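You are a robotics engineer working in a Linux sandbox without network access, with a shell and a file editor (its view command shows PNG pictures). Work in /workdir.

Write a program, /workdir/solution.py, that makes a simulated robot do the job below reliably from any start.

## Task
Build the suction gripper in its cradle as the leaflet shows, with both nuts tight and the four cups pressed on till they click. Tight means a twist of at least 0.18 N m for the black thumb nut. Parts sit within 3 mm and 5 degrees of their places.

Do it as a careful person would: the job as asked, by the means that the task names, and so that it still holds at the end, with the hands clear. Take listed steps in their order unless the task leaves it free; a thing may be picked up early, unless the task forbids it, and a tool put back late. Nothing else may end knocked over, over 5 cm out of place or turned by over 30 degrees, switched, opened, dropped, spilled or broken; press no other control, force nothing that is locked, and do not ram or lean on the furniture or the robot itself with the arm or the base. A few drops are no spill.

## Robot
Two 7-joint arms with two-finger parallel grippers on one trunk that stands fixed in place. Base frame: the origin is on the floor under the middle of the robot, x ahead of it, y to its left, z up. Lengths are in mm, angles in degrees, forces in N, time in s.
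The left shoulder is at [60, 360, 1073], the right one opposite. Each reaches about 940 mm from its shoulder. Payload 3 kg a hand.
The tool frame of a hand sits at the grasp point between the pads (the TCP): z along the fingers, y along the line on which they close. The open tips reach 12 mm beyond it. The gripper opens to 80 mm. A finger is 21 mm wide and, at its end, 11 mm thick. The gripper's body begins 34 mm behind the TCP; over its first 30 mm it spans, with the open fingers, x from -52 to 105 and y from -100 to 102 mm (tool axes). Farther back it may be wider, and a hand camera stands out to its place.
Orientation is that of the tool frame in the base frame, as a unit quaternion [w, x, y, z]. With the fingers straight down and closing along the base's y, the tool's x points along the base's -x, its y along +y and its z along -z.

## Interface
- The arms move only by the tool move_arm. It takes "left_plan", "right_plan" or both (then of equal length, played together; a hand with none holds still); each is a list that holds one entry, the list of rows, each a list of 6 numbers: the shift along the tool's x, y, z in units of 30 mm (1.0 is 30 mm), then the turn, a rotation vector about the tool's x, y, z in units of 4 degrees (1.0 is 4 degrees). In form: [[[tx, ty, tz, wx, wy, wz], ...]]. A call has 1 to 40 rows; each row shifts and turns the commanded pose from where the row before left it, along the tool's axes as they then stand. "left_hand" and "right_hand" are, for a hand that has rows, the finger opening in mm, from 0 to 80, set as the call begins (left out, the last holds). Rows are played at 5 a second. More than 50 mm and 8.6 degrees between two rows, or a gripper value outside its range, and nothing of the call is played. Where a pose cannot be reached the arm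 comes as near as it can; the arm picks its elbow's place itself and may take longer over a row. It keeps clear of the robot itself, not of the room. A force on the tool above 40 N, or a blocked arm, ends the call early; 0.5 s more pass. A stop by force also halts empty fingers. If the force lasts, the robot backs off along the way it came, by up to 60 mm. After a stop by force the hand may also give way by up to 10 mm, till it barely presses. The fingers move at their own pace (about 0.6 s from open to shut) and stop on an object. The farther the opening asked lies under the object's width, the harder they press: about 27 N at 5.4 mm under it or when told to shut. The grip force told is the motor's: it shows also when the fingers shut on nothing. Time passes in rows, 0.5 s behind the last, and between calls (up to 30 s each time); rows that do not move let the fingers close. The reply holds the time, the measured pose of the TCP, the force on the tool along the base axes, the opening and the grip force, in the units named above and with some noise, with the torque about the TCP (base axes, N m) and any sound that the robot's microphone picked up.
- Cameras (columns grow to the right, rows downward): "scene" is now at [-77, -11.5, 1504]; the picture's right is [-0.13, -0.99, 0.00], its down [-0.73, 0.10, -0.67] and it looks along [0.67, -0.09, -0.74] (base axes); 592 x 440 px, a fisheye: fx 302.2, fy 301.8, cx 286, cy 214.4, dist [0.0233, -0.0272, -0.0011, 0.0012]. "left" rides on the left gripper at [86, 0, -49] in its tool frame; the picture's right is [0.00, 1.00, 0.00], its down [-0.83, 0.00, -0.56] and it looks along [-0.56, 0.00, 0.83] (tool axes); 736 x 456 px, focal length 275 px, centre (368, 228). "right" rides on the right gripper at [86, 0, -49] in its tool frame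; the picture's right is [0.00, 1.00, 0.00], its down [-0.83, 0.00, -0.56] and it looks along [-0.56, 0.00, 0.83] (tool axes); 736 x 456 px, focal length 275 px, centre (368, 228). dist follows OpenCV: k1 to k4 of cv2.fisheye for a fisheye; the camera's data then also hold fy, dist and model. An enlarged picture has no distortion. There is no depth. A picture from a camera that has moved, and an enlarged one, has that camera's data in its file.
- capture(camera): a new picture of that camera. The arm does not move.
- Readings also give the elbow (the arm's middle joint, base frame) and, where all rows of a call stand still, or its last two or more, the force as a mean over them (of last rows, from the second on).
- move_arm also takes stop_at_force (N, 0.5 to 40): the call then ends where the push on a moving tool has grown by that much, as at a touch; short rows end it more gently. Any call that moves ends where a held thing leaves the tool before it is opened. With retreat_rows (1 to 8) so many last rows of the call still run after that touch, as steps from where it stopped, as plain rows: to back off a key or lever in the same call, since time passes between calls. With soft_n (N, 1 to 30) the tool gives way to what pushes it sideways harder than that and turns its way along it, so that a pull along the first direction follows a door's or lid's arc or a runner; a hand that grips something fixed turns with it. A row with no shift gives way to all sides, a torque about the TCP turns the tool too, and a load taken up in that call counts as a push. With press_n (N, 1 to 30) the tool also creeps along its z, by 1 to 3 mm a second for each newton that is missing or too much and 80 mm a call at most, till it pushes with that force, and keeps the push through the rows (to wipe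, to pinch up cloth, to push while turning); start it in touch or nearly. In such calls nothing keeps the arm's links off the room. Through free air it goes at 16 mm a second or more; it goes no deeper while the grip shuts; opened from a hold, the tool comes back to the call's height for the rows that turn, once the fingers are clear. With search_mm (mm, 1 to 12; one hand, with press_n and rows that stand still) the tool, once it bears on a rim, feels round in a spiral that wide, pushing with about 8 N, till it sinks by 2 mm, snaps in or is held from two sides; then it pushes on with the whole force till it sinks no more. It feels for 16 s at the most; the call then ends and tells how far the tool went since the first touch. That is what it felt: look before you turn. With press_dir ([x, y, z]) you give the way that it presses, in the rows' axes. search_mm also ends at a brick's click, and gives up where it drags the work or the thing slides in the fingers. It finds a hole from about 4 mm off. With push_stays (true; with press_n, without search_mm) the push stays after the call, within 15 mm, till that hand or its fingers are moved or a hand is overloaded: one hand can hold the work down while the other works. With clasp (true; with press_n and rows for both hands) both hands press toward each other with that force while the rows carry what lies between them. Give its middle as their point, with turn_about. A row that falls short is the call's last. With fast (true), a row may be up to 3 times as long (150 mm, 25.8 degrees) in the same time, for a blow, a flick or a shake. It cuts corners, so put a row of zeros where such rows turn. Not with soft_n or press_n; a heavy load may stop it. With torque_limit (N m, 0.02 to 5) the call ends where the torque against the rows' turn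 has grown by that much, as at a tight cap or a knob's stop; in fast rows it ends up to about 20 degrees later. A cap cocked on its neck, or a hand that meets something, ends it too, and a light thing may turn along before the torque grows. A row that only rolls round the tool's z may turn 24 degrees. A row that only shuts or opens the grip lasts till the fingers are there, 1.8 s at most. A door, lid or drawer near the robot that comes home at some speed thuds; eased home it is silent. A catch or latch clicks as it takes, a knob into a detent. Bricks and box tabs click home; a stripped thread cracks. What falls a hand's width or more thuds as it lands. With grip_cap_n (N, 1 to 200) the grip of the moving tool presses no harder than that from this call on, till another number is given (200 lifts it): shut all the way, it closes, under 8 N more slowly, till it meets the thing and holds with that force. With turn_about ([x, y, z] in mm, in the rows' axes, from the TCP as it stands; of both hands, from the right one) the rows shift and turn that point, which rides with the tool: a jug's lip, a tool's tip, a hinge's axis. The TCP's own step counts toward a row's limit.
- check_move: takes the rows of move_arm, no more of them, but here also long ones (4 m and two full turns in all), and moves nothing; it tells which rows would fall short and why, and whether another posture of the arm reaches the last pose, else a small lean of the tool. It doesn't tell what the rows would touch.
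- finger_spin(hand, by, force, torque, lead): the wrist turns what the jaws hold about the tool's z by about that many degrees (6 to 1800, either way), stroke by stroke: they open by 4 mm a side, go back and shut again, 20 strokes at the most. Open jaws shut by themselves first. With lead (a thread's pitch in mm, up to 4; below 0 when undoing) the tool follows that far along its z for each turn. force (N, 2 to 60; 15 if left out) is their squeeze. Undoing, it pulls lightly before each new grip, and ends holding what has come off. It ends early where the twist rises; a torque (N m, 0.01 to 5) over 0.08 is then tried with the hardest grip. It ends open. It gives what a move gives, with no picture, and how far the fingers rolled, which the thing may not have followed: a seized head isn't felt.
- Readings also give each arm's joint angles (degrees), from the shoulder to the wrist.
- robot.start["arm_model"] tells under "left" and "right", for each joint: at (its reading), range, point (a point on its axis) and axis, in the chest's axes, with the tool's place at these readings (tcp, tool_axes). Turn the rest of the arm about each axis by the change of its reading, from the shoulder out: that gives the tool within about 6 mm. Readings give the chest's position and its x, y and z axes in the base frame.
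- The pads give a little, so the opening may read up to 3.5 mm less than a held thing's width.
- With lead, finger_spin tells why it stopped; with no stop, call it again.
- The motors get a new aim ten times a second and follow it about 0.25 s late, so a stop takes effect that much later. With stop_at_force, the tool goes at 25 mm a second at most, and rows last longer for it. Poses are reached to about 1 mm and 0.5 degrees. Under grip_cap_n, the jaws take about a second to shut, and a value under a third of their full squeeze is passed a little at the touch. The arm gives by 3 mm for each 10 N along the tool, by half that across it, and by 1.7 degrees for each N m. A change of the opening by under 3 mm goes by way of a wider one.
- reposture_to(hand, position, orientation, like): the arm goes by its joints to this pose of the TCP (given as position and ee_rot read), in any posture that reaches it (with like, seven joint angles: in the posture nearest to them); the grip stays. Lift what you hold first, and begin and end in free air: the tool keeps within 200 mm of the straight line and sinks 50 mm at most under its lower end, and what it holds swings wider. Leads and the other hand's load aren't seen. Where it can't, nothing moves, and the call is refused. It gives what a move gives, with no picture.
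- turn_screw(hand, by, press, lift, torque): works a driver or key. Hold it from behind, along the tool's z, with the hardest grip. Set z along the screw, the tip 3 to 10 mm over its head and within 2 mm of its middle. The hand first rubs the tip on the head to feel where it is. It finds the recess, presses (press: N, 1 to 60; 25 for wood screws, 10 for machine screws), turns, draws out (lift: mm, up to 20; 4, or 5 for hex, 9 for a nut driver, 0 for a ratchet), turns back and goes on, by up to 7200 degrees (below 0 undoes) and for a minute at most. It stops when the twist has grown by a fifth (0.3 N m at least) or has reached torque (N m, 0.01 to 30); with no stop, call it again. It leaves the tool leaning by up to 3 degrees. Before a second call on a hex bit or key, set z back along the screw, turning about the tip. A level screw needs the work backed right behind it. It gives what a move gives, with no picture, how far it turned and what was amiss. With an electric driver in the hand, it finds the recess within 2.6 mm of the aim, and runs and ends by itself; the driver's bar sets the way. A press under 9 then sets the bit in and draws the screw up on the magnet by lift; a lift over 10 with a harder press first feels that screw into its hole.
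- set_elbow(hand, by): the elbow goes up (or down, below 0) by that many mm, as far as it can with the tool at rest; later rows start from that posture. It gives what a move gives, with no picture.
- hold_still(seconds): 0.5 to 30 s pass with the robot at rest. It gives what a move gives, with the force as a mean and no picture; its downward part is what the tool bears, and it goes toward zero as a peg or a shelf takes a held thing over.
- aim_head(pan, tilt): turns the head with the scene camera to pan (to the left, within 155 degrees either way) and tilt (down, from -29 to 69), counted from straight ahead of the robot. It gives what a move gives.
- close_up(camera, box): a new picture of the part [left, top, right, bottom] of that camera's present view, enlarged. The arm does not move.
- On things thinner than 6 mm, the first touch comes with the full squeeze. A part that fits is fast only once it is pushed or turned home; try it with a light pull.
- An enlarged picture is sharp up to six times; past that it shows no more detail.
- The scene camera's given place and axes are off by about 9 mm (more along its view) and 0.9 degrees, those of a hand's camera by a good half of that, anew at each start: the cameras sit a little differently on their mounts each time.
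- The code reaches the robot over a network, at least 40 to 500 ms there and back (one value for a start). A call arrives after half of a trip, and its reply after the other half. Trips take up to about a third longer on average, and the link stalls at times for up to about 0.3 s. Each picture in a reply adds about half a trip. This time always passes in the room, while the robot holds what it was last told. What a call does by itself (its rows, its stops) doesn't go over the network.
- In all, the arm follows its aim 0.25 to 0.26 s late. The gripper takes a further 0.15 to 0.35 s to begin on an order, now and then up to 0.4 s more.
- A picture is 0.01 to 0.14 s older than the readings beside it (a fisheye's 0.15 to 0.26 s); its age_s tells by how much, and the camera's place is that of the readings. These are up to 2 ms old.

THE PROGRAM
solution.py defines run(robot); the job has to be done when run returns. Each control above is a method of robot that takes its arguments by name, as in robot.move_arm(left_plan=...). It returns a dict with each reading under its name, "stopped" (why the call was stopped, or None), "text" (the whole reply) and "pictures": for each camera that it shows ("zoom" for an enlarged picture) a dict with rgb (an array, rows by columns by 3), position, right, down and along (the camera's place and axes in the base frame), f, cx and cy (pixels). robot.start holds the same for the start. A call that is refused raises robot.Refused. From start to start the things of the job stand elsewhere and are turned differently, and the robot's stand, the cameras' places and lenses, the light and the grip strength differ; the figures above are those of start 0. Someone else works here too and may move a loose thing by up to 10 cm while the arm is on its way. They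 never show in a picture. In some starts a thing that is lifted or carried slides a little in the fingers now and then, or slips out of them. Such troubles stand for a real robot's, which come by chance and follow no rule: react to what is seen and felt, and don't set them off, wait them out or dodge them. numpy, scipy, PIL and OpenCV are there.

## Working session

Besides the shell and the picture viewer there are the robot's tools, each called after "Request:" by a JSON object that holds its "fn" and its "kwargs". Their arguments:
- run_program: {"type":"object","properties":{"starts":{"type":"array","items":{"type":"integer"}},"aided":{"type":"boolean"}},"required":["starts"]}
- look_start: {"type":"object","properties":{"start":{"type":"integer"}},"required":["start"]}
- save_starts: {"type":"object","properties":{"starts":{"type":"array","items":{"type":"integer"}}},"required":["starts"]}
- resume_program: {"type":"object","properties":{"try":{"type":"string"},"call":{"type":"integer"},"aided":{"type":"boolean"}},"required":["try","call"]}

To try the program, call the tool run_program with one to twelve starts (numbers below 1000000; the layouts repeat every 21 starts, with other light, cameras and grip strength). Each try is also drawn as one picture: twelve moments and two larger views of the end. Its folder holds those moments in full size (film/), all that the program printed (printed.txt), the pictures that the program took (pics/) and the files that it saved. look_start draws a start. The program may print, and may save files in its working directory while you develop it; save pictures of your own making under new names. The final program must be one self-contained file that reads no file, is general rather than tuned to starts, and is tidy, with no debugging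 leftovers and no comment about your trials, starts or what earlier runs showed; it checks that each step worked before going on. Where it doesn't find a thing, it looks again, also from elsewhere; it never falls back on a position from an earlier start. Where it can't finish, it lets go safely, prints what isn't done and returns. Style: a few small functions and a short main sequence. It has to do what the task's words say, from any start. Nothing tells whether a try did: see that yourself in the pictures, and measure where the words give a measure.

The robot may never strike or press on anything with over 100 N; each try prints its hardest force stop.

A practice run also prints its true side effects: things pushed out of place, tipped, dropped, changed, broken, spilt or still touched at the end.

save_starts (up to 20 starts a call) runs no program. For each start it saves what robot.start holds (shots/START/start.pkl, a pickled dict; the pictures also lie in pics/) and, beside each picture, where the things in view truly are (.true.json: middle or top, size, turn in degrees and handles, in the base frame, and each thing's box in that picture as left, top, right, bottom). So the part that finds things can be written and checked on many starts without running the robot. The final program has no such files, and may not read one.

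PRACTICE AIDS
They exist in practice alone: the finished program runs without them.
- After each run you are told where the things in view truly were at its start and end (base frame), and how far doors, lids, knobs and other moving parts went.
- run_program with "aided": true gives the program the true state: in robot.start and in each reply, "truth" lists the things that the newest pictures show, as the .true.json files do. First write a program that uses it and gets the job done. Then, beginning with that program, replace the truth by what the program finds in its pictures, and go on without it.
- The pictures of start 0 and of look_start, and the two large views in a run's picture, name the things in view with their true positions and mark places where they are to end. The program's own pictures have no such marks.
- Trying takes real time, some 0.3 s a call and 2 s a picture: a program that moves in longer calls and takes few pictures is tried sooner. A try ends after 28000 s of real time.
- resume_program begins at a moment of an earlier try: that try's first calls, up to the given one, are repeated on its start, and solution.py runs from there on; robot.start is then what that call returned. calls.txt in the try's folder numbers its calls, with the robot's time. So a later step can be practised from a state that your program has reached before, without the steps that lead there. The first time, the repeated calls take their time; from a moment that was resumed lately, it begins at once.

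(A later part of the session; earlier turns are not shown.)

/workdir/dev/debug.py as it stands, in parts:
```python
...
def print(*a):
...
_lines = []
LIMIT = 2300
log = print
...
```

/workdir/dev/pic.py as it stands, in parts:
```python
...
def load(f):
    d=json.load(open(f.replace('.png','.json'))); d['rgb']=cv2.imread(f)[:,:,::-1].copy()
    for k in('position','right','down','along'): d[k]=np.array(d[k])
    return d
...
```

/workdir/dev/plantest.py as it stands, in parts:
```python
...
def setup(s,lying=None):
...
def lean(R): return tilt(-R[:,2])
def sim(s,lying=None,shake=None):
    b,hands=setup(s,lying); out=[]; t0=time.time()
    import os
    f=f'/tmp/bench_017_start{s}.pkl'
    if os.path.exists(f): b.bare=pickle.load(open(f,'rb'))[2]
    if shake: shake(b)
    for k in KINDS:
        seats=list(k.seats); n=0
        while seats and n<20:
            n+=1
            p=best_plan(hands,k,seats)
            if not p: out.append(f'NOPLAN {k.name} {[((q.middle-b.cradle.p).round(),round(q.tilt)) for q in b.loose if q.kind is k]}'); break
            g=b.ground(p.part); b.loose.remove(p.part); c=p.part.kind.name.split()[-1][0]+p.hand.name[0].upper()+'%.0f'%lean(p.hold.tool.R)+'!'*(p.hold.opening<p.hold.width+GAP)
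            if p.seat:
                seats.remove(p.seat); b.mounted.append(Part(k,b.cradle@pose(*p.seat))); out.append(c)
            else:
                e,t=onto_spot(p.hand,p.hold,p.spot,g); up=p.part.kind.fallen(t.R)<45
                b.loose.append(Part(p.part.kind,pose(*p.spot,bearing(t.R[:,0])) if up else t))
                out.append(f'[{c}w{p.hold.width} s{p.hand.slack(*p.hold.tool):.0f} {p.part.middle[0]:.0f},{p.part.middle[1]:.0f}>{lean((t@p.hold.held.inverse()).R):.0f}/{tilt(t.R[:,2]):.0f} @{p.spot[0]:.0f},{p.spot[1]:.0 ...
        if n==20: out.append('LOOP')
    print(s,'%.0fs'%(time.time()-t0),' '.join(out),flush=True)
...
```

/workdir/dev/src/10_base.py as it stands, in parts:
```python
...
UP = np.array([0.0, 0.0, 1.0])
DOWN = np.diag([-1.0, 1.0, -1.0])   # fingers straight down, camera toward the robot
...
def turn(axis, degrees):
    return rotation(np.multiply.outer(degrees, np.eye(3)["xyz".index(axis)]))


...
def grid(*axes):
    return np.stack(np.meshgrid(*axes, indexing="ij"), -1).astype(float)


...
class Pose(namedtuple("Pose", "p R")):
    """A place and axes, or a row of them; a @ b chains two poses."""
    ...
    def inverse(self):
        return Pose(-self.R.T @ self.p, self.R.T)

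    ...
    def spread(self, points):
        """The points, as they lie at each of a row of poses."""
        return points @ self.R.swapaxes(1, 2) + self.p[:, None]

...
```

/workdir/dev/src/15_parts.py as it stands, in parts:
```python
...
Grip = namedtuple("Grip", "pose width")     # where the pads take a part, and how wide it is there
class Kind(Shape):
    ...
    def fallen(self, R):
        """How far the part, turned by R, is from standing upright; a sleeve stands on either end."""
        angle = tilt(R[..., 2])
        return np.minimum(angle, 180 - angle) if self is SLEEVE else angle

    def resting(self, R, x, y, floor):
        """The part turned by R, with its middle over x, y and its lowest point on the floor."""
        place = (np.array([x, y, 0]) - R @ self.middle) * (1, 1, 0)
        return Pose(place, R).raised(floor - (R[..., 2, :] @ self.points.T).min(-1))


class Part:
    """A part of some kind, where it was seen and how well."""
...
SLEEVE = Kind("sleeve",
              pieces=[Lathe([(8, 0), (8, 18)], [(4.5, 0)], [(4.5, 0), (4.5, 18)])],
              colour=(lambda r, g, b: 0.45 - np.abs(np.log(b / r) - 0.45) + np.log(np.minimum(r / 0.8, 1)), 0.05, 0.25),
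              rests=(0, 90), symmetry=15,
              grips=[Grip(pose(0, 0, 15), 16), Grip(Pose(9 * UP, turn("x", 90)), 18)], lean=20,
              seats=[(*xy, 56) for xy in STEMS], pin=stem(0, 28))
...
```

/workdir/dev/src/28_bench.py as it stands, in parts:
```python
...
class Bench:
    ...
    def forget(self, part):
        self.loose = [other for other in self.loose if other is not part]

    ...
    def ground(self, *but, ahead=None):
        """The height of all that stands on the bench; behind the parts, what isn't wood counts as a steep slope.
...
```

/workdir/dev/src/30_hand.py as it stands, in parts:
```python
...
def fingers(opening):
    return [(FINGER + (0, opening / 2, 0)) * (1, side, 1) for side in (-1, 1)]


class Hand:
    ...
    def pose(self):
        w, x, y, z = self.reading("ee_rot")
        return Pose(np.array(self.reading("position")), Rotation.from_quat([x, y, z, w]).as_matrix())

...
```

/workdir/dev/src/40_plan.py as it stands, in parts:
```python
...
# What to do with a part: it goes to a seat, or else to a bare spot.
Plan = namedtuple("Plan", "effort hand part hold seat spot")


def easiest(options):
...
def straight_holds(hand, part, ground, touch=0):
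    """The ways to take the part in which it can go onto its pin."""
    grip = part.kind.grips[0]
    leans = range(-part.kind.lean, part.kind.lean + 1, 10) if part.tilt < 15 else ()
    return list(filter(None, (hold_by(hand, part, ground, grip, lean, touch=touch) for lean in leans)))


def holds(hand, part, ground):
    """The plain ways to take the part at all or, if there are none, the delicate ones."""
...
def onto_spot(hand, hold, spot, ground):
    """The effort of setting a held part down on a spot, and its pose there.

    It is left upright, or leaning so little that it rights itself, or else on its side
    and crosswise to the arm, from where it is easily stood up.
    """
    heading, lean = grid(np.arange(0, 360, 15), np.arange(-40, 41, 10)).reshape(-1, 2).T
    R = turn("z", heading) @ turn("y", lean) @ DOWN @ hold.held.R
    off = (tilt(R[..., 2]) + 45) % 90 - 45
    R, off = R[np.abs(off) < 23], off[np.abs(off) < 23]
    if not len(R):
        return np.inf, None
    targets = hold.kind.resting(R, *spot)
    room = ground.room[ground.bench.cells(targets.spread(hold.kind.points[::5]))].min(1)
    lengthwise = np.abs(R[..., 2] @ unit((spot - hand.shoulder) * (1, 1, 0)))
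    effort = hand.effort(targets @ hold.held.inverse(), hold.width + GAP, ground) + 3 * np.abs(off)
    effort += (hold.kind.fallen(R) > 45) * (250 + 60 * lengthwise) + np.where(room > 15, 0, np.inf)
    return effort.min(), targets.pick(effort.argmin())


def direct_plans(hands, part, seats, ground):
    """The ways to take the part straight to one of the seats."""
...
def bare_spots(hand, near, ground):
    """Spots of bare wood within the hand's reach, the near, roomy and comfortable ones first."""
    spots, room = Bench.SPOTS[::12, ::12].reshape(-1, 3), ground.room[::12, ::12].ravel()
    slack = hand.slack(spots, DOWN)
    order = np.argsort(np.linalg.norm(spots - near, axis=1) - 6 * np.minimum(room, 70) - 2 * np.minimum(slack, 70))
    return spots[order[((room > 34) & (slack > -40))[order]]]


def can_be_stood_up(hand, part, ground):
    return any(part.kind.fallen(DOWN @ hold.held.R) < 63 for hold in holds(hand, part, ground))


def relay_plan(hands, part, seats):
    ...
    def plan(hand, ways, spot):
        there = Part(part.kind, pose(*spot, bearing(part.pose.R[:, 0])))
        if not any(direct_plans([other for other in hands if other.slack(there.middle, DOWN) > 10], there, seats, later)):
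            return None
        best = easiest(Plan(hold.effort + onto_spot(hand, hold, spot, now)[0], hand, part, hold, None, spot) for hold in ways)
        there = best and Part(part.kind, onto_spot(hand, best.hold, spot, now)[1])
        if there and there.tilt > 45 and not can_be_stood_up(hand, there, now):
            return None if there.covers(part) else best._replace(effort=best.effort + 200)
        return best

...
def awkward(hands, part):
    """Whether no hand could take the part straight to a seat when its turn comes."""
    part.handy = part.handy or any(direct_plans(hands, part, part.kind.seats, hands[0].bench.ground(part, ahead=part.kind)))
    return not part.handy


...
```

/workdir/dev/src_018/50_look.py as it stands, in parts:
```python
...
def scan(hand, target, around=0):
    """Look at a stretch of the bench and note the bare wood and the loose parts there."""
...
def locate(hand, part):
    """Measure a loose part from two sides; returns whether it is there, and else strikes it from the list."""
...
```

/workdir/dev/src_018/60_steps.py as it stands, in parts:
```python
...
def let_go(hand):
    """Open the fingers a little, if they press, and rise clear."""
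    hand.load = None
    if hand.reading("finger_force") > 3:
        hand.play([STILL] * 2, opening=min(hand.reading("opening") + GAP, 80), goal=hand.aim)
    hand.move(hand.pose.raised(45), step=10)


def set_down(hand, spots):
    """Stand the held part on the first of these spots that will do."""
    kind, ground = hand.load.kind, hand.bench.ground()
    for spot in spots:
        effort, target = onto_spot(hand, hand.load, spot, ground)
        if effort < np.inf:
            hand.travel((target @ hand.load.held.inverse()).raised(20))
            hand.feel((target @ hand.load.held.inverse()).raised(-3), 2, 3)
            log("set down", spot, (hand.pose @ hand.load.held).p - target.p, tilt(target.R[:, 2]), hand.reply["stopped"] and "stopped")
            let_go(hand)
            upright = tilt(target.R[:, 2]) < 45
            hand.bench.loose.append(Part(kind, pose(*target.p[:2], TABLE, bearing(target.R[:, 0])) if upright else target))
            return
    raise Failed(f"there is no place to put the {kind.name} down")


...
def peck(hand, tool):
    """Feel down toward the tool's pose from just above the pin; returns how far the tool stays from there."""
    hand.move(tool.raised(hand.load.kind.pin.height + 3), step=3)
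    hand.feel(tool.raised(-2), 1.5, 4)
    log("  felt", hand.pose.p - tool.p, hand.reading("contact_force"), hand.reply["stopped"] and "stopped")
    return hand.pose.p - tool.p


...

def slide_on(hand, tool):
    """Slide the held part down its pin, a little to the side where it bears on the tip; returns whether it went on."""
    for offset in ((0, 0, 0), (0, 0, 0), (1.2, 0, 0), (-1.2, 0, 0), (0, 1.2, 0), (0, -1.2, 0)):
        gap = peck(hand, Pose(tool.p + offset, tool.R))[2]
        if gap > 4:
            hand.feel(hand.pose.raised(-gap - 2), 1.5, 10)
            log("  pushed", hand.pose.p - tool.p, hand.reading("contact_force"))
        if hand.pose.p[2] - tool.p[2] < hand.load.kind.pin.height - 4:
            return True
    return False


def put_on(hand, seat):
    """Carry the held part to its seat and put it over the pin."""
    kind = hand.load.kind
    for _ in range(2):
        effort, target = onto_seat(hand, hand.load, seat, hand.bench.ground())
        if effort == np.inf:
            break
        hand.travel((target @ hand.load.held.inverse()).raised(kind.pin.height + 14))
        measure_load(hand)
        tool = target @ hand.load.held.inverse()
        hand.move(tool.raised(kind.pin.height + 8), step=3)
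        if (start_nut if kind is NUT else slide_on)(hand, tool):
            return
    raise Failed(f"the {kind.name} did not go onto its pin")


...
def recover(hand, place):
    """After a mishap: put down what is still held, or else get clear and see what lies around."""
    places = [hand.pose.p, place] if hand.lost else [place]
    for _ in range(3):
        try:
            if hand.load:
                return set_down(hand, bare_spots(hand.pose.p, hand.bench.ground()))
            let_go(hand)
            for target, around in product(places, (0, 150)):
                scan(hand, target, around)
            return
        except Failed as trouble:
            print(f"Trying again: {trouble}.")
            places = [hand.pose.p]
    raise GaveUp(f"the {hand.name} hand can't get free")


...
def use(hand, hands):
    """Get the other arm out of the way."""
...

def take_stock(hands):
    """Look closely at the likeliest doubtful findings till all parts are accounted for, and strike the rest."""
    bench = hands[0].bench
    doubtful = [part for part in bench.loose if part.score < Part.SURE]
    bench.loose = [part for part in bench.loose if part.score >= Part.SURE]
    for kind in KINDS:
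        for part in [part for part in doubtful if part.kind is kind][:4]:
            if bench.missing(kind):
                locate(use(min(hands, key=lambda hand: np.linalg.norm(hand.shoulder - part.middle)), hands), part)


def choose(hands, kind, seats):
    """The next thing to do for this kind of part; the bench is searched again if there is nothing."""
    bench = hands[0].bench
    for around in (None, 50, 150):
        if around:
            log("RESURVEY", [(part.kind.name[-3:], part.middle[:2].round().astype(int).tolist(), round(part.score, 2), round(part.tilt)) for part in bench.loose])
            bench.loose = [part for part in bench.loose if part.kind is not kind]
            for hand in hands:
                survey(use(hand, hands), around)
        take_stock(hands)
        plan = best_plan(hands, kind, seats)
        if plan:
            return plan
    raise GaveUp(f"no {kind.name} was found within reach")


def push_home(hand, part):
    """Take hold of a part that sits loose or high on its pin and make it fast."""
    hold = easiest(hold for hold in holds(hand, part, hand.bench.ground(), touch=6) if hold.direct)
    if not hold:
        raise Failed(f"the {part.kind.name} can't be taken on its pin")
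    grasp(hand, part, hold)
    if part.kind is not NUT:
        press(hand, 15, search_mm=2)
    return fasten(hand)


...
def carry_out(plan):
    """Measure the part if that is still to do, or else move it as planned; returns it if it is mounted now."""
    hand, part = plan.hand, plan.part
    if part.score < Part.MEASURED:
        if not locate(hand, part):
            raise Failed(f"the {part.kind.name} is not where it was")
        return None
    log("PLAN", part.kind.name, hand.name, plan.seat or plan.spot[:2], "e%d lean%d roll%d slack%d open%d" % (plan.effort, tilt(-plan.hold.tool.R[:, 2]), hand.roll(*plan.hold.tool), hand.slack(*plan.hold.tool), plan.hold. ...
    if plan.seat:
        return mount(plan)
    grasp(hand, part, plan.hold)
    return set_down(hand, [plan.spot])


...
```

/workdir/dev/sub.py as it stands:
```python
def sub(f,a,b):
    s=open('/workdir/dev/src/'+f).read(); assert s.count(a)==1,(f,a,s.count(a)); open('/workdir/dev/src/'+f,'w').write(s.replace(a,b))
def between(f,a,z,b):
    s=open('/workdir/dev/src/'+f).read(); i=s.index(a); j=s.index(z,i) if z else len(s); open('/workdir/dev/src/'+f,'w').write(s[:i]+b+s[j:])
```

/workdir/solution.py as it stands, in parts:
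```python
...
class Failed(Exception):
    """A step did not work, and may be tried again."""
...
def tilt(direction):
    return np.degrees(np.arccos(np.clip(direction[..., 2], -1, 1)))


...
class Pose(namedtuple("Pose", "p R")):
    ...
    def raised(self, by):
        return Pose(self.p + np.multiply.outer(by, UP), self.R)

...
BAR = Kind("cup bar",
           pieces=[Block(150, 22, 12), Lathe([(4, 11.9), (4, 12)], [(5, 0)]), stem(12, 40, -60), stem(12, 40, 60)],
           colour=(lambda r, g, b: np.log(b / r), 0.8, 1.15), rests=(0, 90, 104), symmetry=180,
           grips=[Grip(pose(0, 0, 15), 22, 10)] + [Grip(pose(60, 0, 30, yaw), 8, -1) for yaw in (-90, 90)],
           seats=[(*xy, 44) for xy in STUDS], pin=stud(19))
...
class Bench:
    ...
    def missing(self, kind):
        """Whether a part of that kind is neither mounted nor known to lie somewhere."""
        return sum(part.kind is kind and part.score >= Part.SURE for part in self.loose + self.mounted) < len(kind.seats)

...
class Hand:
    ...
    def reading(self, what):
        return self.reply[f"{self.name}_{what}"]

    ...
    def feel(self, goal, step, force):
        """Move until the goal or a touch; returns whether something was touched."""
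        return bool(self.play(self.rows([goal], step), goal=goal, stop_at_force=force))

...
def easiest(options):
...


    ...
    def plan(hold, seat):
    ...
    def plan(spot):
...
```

```bash
cd /workdir && cat > /tmp/t.py <<'E'
import sys; sys.argv=['x']
exec(open('/workdir/dev/plantest.py').read().split("if __name__")[0])
import cProfile,pstats,os
b,hands=setup(6)
f='/tmp/bench_017_start6.pkl'
if os.path.exists(f): b.bare=pickle.load(open(f,'rb'))[2]
for p in b.loose:
    t=time.time(); a=awkward(hands,p); print(p.kind.name,p.middle,p.tilt,a,round(time.time()-t,2),flush=True)
    if a:
        t=time.time(); print([[(round(w.effort),w.width,round(lean(w.tool.R)),round(p.kind.fallen(DOWN@w.held.R))) for w in holds(h,p,b.ground(p))] for h in hands],time.time()-t,flush=True)
p=[p for p in b.loose if p.tilt>20][0]
h=hands[0]; now=b.ground(p); later=b.ground(p,ahead=SLEEVE)
for spot in bare_spots(h,p.middle,now)[:5]:
    t=time.time(); there=Part(p.kind,pose(*spot)); a=any(direct_plans(hands,there,SLEEVE.seats,later)); t1=time.time()
    r=[onto_spot(h,w,spot,now) for w in holds(h,p,now)]; t2=time.time()
    print(spot,a,[round(e) for e,_ in r if e<1e9],t1-t,t2-t1)
E
OMP_NUM_THREADS=1 timeout 200 python3 /tmp/t.py
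```

```text
cup bar [663. 247. 760.] 0.0 False 0.13
sleeve [847. 167. 748.] 89.99999999999999 True 0.12
[[(32, 16, 10, 80)], []] 0.5523698329925537
sleeve [612. 225. 749.] 8.537736462515939e-07 False 0.13
cup bar [ 666. -143.  760.] 0.0 False 0.1
sleeve [677. 146. 757.] 0.0 True 0.16
[[(42, 16, 30, 30), (32, 16, 20, 20), (22, 16, 10, 10), (1, 16, 0, 0), (23, 16, 10, 10), (66, 16, 30, 30)], [(31, 16, 10, 10), (46, 16, 10, 10), (62, 16, 40, 40), (71, 16, 30, 30), (70, 16, 30, 30), (80, 16, 40, 40)]] 0.6122472286224365
sleeve [762. 406. 749.] 0.0 False 0.16
thumb nut [610.  -53.  748.5] 0.0 False 0.11
cup [ 757.   -378.    755.75] 0.0 False 0.2
cup [ 819.   -224.    763.75] 0.0 False 0.19
thumb nut [631.  184.  748.5] 0.0 False 0.14
cup [ 650.   -264.    755.75] 0.0 False 0.17
cup [ 663.   -346.    755.75] 0.0 False 0.18
[708. 328. 740.] True [265] 0.025844573974609375 0.18026137351989746
[708. 352. 740.] True [263] 0.03175091743469238 0.1865401268005371
[684. 352. 740.] True [263] 0.029473066329956055 0.18993926048278809
[780. 208. 740.] True [270] 0.03335833549499512 0.17132997512817383
[684. 376. 740.] True [264] 0.031553030014038086 0.17526507377624512
```

```bash
cd /workdir && sed -i "s/        if n==20: out.append('LOOP')/        if n==8 and seats: out.append('LOOP'); break/; s/n<20/n<8+4*(k is not BAR)/" dev/plantest.py && (OMP_NUM_THREADS=1 timeout 250 python3 dev/plantest.py 6 & OMP_NUM_THREADS=1 timeout 250 python3 dev/plantest.py 7 8 9; wait) | sed 's/ [bnsc][LR][0-9]*\b//g'
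```

```text
7 28s [sL30w16 s7 875,71>30/0 @780,304] [cR40w38 s11 921,-493>40/0 @756,-536] [cR20w38 s41 860,-410>0/90 @684,-584] [cR30w38 s125 684,-584>40/20 @708,-608] [sL20w16 s13 827,43>20/0 @588,64]
8 11s [nR30w27 s10 919,-389>30/0 @732,-536]
9 10s [nL10w27 s15 871,338>10/0 @804,400]
6 84s [sL10w16 s13 847,167>10/90 @708,352] [sL0w16 s141 677,146>0/0 @612,64] [sL0w16 s144 708,352>0/90 @708,352] [sL0w16 s144 708,352>0/90 @708,352] [sL0w16 s144 708,352>0/90 @708,352] [sL0w16 s144 708,352>0/90 @708,352] [sL0w16 s144 708,352>0/90 @708,352] [sL0w16 s144 708,352>0/90 @708,352] LOOP
```

```bash
cd /workdir && cat > /tmp/t.py <<'E'
import sys; sys.argv=['x']
exec(open('/workdir/dev/plantest.py').read().split("if __name__")[0])
import cProfile,pstats,os
b,hands=setup(6)
f='/tmp/bench_017_start6.pkl'
if os.path.exists(f): b.bare=pickle.load(open(f,'rb'))[2]
p=[p for p in b.loose if p.tilt>20][0]
h=hands[0]; now=b.ground(p)
w=holds(h,p,now)[0]; e,t=onto_spot(h,w,np.array([708,352,740.]),now); b.forget(p)
p=Part(SLEEVE,t); b.loose.append(p); print(t.R[:,2])
now=b.ground(p); W=holds(h,p,now)
print([(round(w.effort),w.width,round(lean(w.tool.R)),round(p.kind.fallen(DOWN@w.held.R))) for w in W])
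for spot in bare_spots(h,p.middle,now)[:5]:
    r=[onto_spot(h,w,spot,now) for w in W]
    print(spot,[round(e) if e<1e9 else None for e,_ in r])
w=min(W,key=lambda w:p.kind.fallen(DOWN@w.held.R))
heading, ln = grid(np.arange(0, 360, 15), np.arange(-40, 41, 10)).reshape(-1, 2).T
R = turn("z", heading) @ turn("y", ln) @ DOWN @ w.held.R
R=R[SLEEVE.fallen(R)<23]; T=SLEEVE.resting(R,708,352,740)@w.held.inverse()
print(w.held.p,(T.spread(np.vstack(fingers(34)))[...,2].min(1)-740)[:3],(T.spread(HULL)[...,2].min(1)-740)[:3])
E
OMP_NUM_THREADS=1 timeout 200 python3 /tmp/t.py
```

```text
[-0. -1.  0.]
[(32, 16, 30, 60), (22, 16, 20, 70), (12, 16, 10, 80), (2, 16, 0, 90), (12, 16, 10, 80), (22, 16, 20, 70), (17, 16, 10, 80), (7, 16, 0, 90), (17, 16, 10, 80), (22, 18, 0, 90), (27, 18, 5, 90), (27, 18, 5, 90), (22, 18, 0, 90), (27, 18, 5, 90), (27, 18, 5, 90), (22, 18, 0, 90), (27, 18, 5, 90), (27, 18, 5, 90), (22, 18, 0, 90), (27, 18, 5, 90), (27, 18, 5, 90), (22, 18, 0, 90), (27, 18, 5, 90), (27, 18, 5, 90), (22, 18, 0, 90), (27, 18, 5, 90), (27, 18, 5, 90), (22, 18, 0, 90), (27, 18, 5, 90), (27, 18, 5, 90), (22, 18, 0, 90), (27, 18, 5, 90), (27, 18, 5, 90), (22, 18, 0, 90)]
[708. 352. 740.] [283, 273, 263, 253, 263, 273, 263, 253, 263, 253, 253, 253, 253, 253, 253, 253, 253, 253, 253, 253, 253, 253, 253, 253, 253, 253, 253, 253, 253, 253, 253, 253, 253, 253]
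[708. 328. 740.] [285, 275, 265, 255, 265, 275, 265, 255, 265, 255, 255, 255, 255, 255, 255, 255, 255, 255, 255, 255, 255, 255, 255, 255, 255, 255, 255, 255, 255, 255, 255, 255, 255, 255]
[684. 352. 740.] [283, 273, 263, 253, 263, 273, 263, 253, 263, 253, 253, 253, 253, 253, 253, 253, 253, 253, 253, 253, 253, 253, 253, 253, 253, 253, 253, 253, 253, 253, 253, 253, 253, 253]
[684. 376. 740.] [284, 274, 264, 254, 264, 274, 264, 254, 264, 254, 254, 254, 254, 254, 254, 254, 254, 254, 254, 254, 254, 254, 254, 254, 254, 254, 254, 254, 254, 254, 254, 254, 254, 254]
[684. 400. 740.] [286, 276, 266, 256, 266, 276, 266, 256, 266, 256, 256, 256, 256, 256, 256, 256, 256, 256, 256, 256, 256, 256, 256, 256, 256, 256, 256, 256, 256, 256, 256, 256, 256, 256]
[20.94  0.    0.08] [-9.69 -9.69 -9.69] [3.59 3.59 3.59]
```

```bash
cd /workdir && python3 - <<'E'
exec(open('/workdir/dev/sub.py').read())
sub('15_parts.py','Grip(Pose(9 * UP, turn("x", 90)), 18)]','Grip(Pose(3 * UP, DOWN), 16)]')
sub('40_plan.py','''def can_be_stood_up(hand, part, ground):
    return any(part.kind.fallen(DOWN @ hold.held.R) < 63 for hold in holds(hand, part, ground))
''','''def can_be_stood_up(hand, part, spot, ground):
    return any(onto_spot(hand, hold, spot, ground)[0] < LEFT_LYING
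               for hold in holds(hand, part, ground) if part.kind.fallen(DOWN @ hold.held.R) < 63)
''')
sub('40_plan.py','can_be_stood_up(hand, there, now)','can_be_stood_up(hand, there, spot, now)')
sub('40_plan.py','(250 + 60 * lengthwise)','(LEFT_LYING + 60 * lengthwise)')
sub('40_plan.py','''Plan = namedtuple("Plan", "effort hand part hold seat spot")
''','''Plan = namedtuple("Plan", "effort hand part hold seat spot")
LEFT_LYING = 250                    # the effort that a part will still take if it is not set down upright
''')
E
(OMP_NUM_THREADS=1 timeout 250 python3 dev/plantest.py 6 0 & OMP_NUM_THREADS=1 timeout 250 python3 dev/plantest.py 3 7; wait) | sed 's/ [bnsc][LR][0-9]*\b//g'
```

```text
3 21s [bL10w8 s9 885,334>10/0 @780,400] [sR30w16 s151 605,93>40/20 @564,88] [cR30w38 s18 903,-218>30/0 @780,-392]
6 22s [sL10w16 s13 847,167>10/90 @708,352] [sL0w16 s141 677,146>0/0 @612,64] [sL30w16 s132 708,352>40/160 @684,376] [cR0w38 s98 757,-378>0/0 @588,-200]
0 23s [sR30w16 s9 844,-15>30/0 @660,88] [cR25w38 s189 709,-336>0/90 @756,-536] [cR30w38 s64 756,-536>40/20 @756,-512]
7 25s [sL30w16 s7 875,71>30/0 @780,304] [cR40w38 s11 921,-493>40/0 @756,-536] [cR20w38 s41 860,-410>0/90 @684,-584] [cR30w38 s125 684,-584>40/20 @708,-608] [sL20w16 s13 827,43>20/0 @588,64]
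```

```bash
cd /workdir && python3 - <<'E'
exec(open('/workdir/dev/sub.py').read())
between('60_steps.py','def slide_on','def put_on','''def slide_on(hand, tool):
    """Slide the held part down its pin, a little to the side where it bears on the tip; returns whether it went on.

    A bar is not pushed, for the loose beam would tip under it.
    """
    kind = hand.load.kind
    for aside, heading in [(0, 0)] * 2 + list(product((1.2, 2.4), (0, 180, 90, 270))):
        gap = peck(hand, Pose(tool.p + aside * turn("z", heading)[:, 0], tool.R))[2]
        if gap > 4 and kind is not BAR:
            hand.feel(hand.pose.raised(-gap - 2), 1.5, 10)
            log("  pushed", hand.pose.p - tool.p, hand.reading("contact_force"))
        if hand.pose.p[2] - tool.p[2] < kind.pin.height - 4:
            return True
    return False


''')
sub('60_steps.py','bare_spots(hand.pose.p, hand.bench.ground())','bare_spots(hand, hand.pose.p, hand.bench.ground())')
sub('60_steps.py','''            upright = tilt(target.R[:, 2]) < 45
''','''            upright = kind.fallen(target.R) < 45
''')
between('60_steps.py','def take_stock','def choose','''def take_stock(hands):
    """Measure the parts that were only glimpsed, and the likeliest doubtful ones as long as some are missing."""
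    bench = hands[0].bench
    for _ in range(24):
        vague = [part for part in bench.loose
                 if part.score < Part.MEASURED and (part.score >= Part.SURE or bench.missing(part.kind))]
        if not vague:
            break
        part = max(vague, key=lambda part: (min(part.score, Part.SURE), -part.middle[1]))
        hand = use(min(hands, key=lambda hand: np.linalg.norm(hand.shoulder - part.middle)), hands)
        if not locate(hand, part) and part.score >= Part.SURE:
            scan(hand, part.middle, 75)
    bench.loose = [part for part in bench.loose if part.score == Part.MEASURED]


''')
sub('60_steps.py','easiest(hold for hold in holds(hand, part, hand.bench.ground(), touch=6) if hold.direct)','easiest(straight_holds(hand, part, hand.bench.ground(), touch=6))')
sub('60_steps.py','''    """Measure the part if that is still to do, or else move it as planned; returns it if it is mounted now."""
    hand, part = plan.hand, plan.part
    if part.score < Part.MEASURED:
        if not locate(hand, part):
            raise Failed(f"the {part.kind.name} is not where it was")
        return None
''','''    """Move the part as planned; returns it if it is mounted now."""
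    hand, part = plan.hand, plan.part
''')
sub('60_steps.py','"e%d lean%d roll%d slack%d open%d" % (plan.effort,','"from %d,%d e%d lean%d roll%d slack%d open%d" % (*part.middle[:2], plan.effort,')
sub('60_steps.py','''    hand.load = None
    if hand.reading("finger_force") > 3:''','''    hand.load = None
    if hand.reading("finger_force") > 3:''')
E
grep -n "holds(\|bare_spots(\|ground(" dev/src/60_steps.py dev/src/50_look.py; sed -i 's/^LIMIT = 2300/LIMIT = 2700/' dev/debug.py; dev/build.sh; python3 -m pyflakes solution.py 2>/dev/null | head
```

```text
dev/src/60_steps.py:32:    kind, ground = hand.load.kind, hand.bench.ground()
dev/src/60_steps.py:87:        effort, target = onto_seat(hand, hand.load, seat, hand.bench.ground())
dev/src/60_steps.py:130:                return set_down(hand, bare_spots(hand, hand.pose.p, hand.bench.ground()))
dev/src/60_steps.py:185:    hold = easiest(straight_holds(hand, part, hand.bench.ground(), touch=6))
1393 solution.py
```

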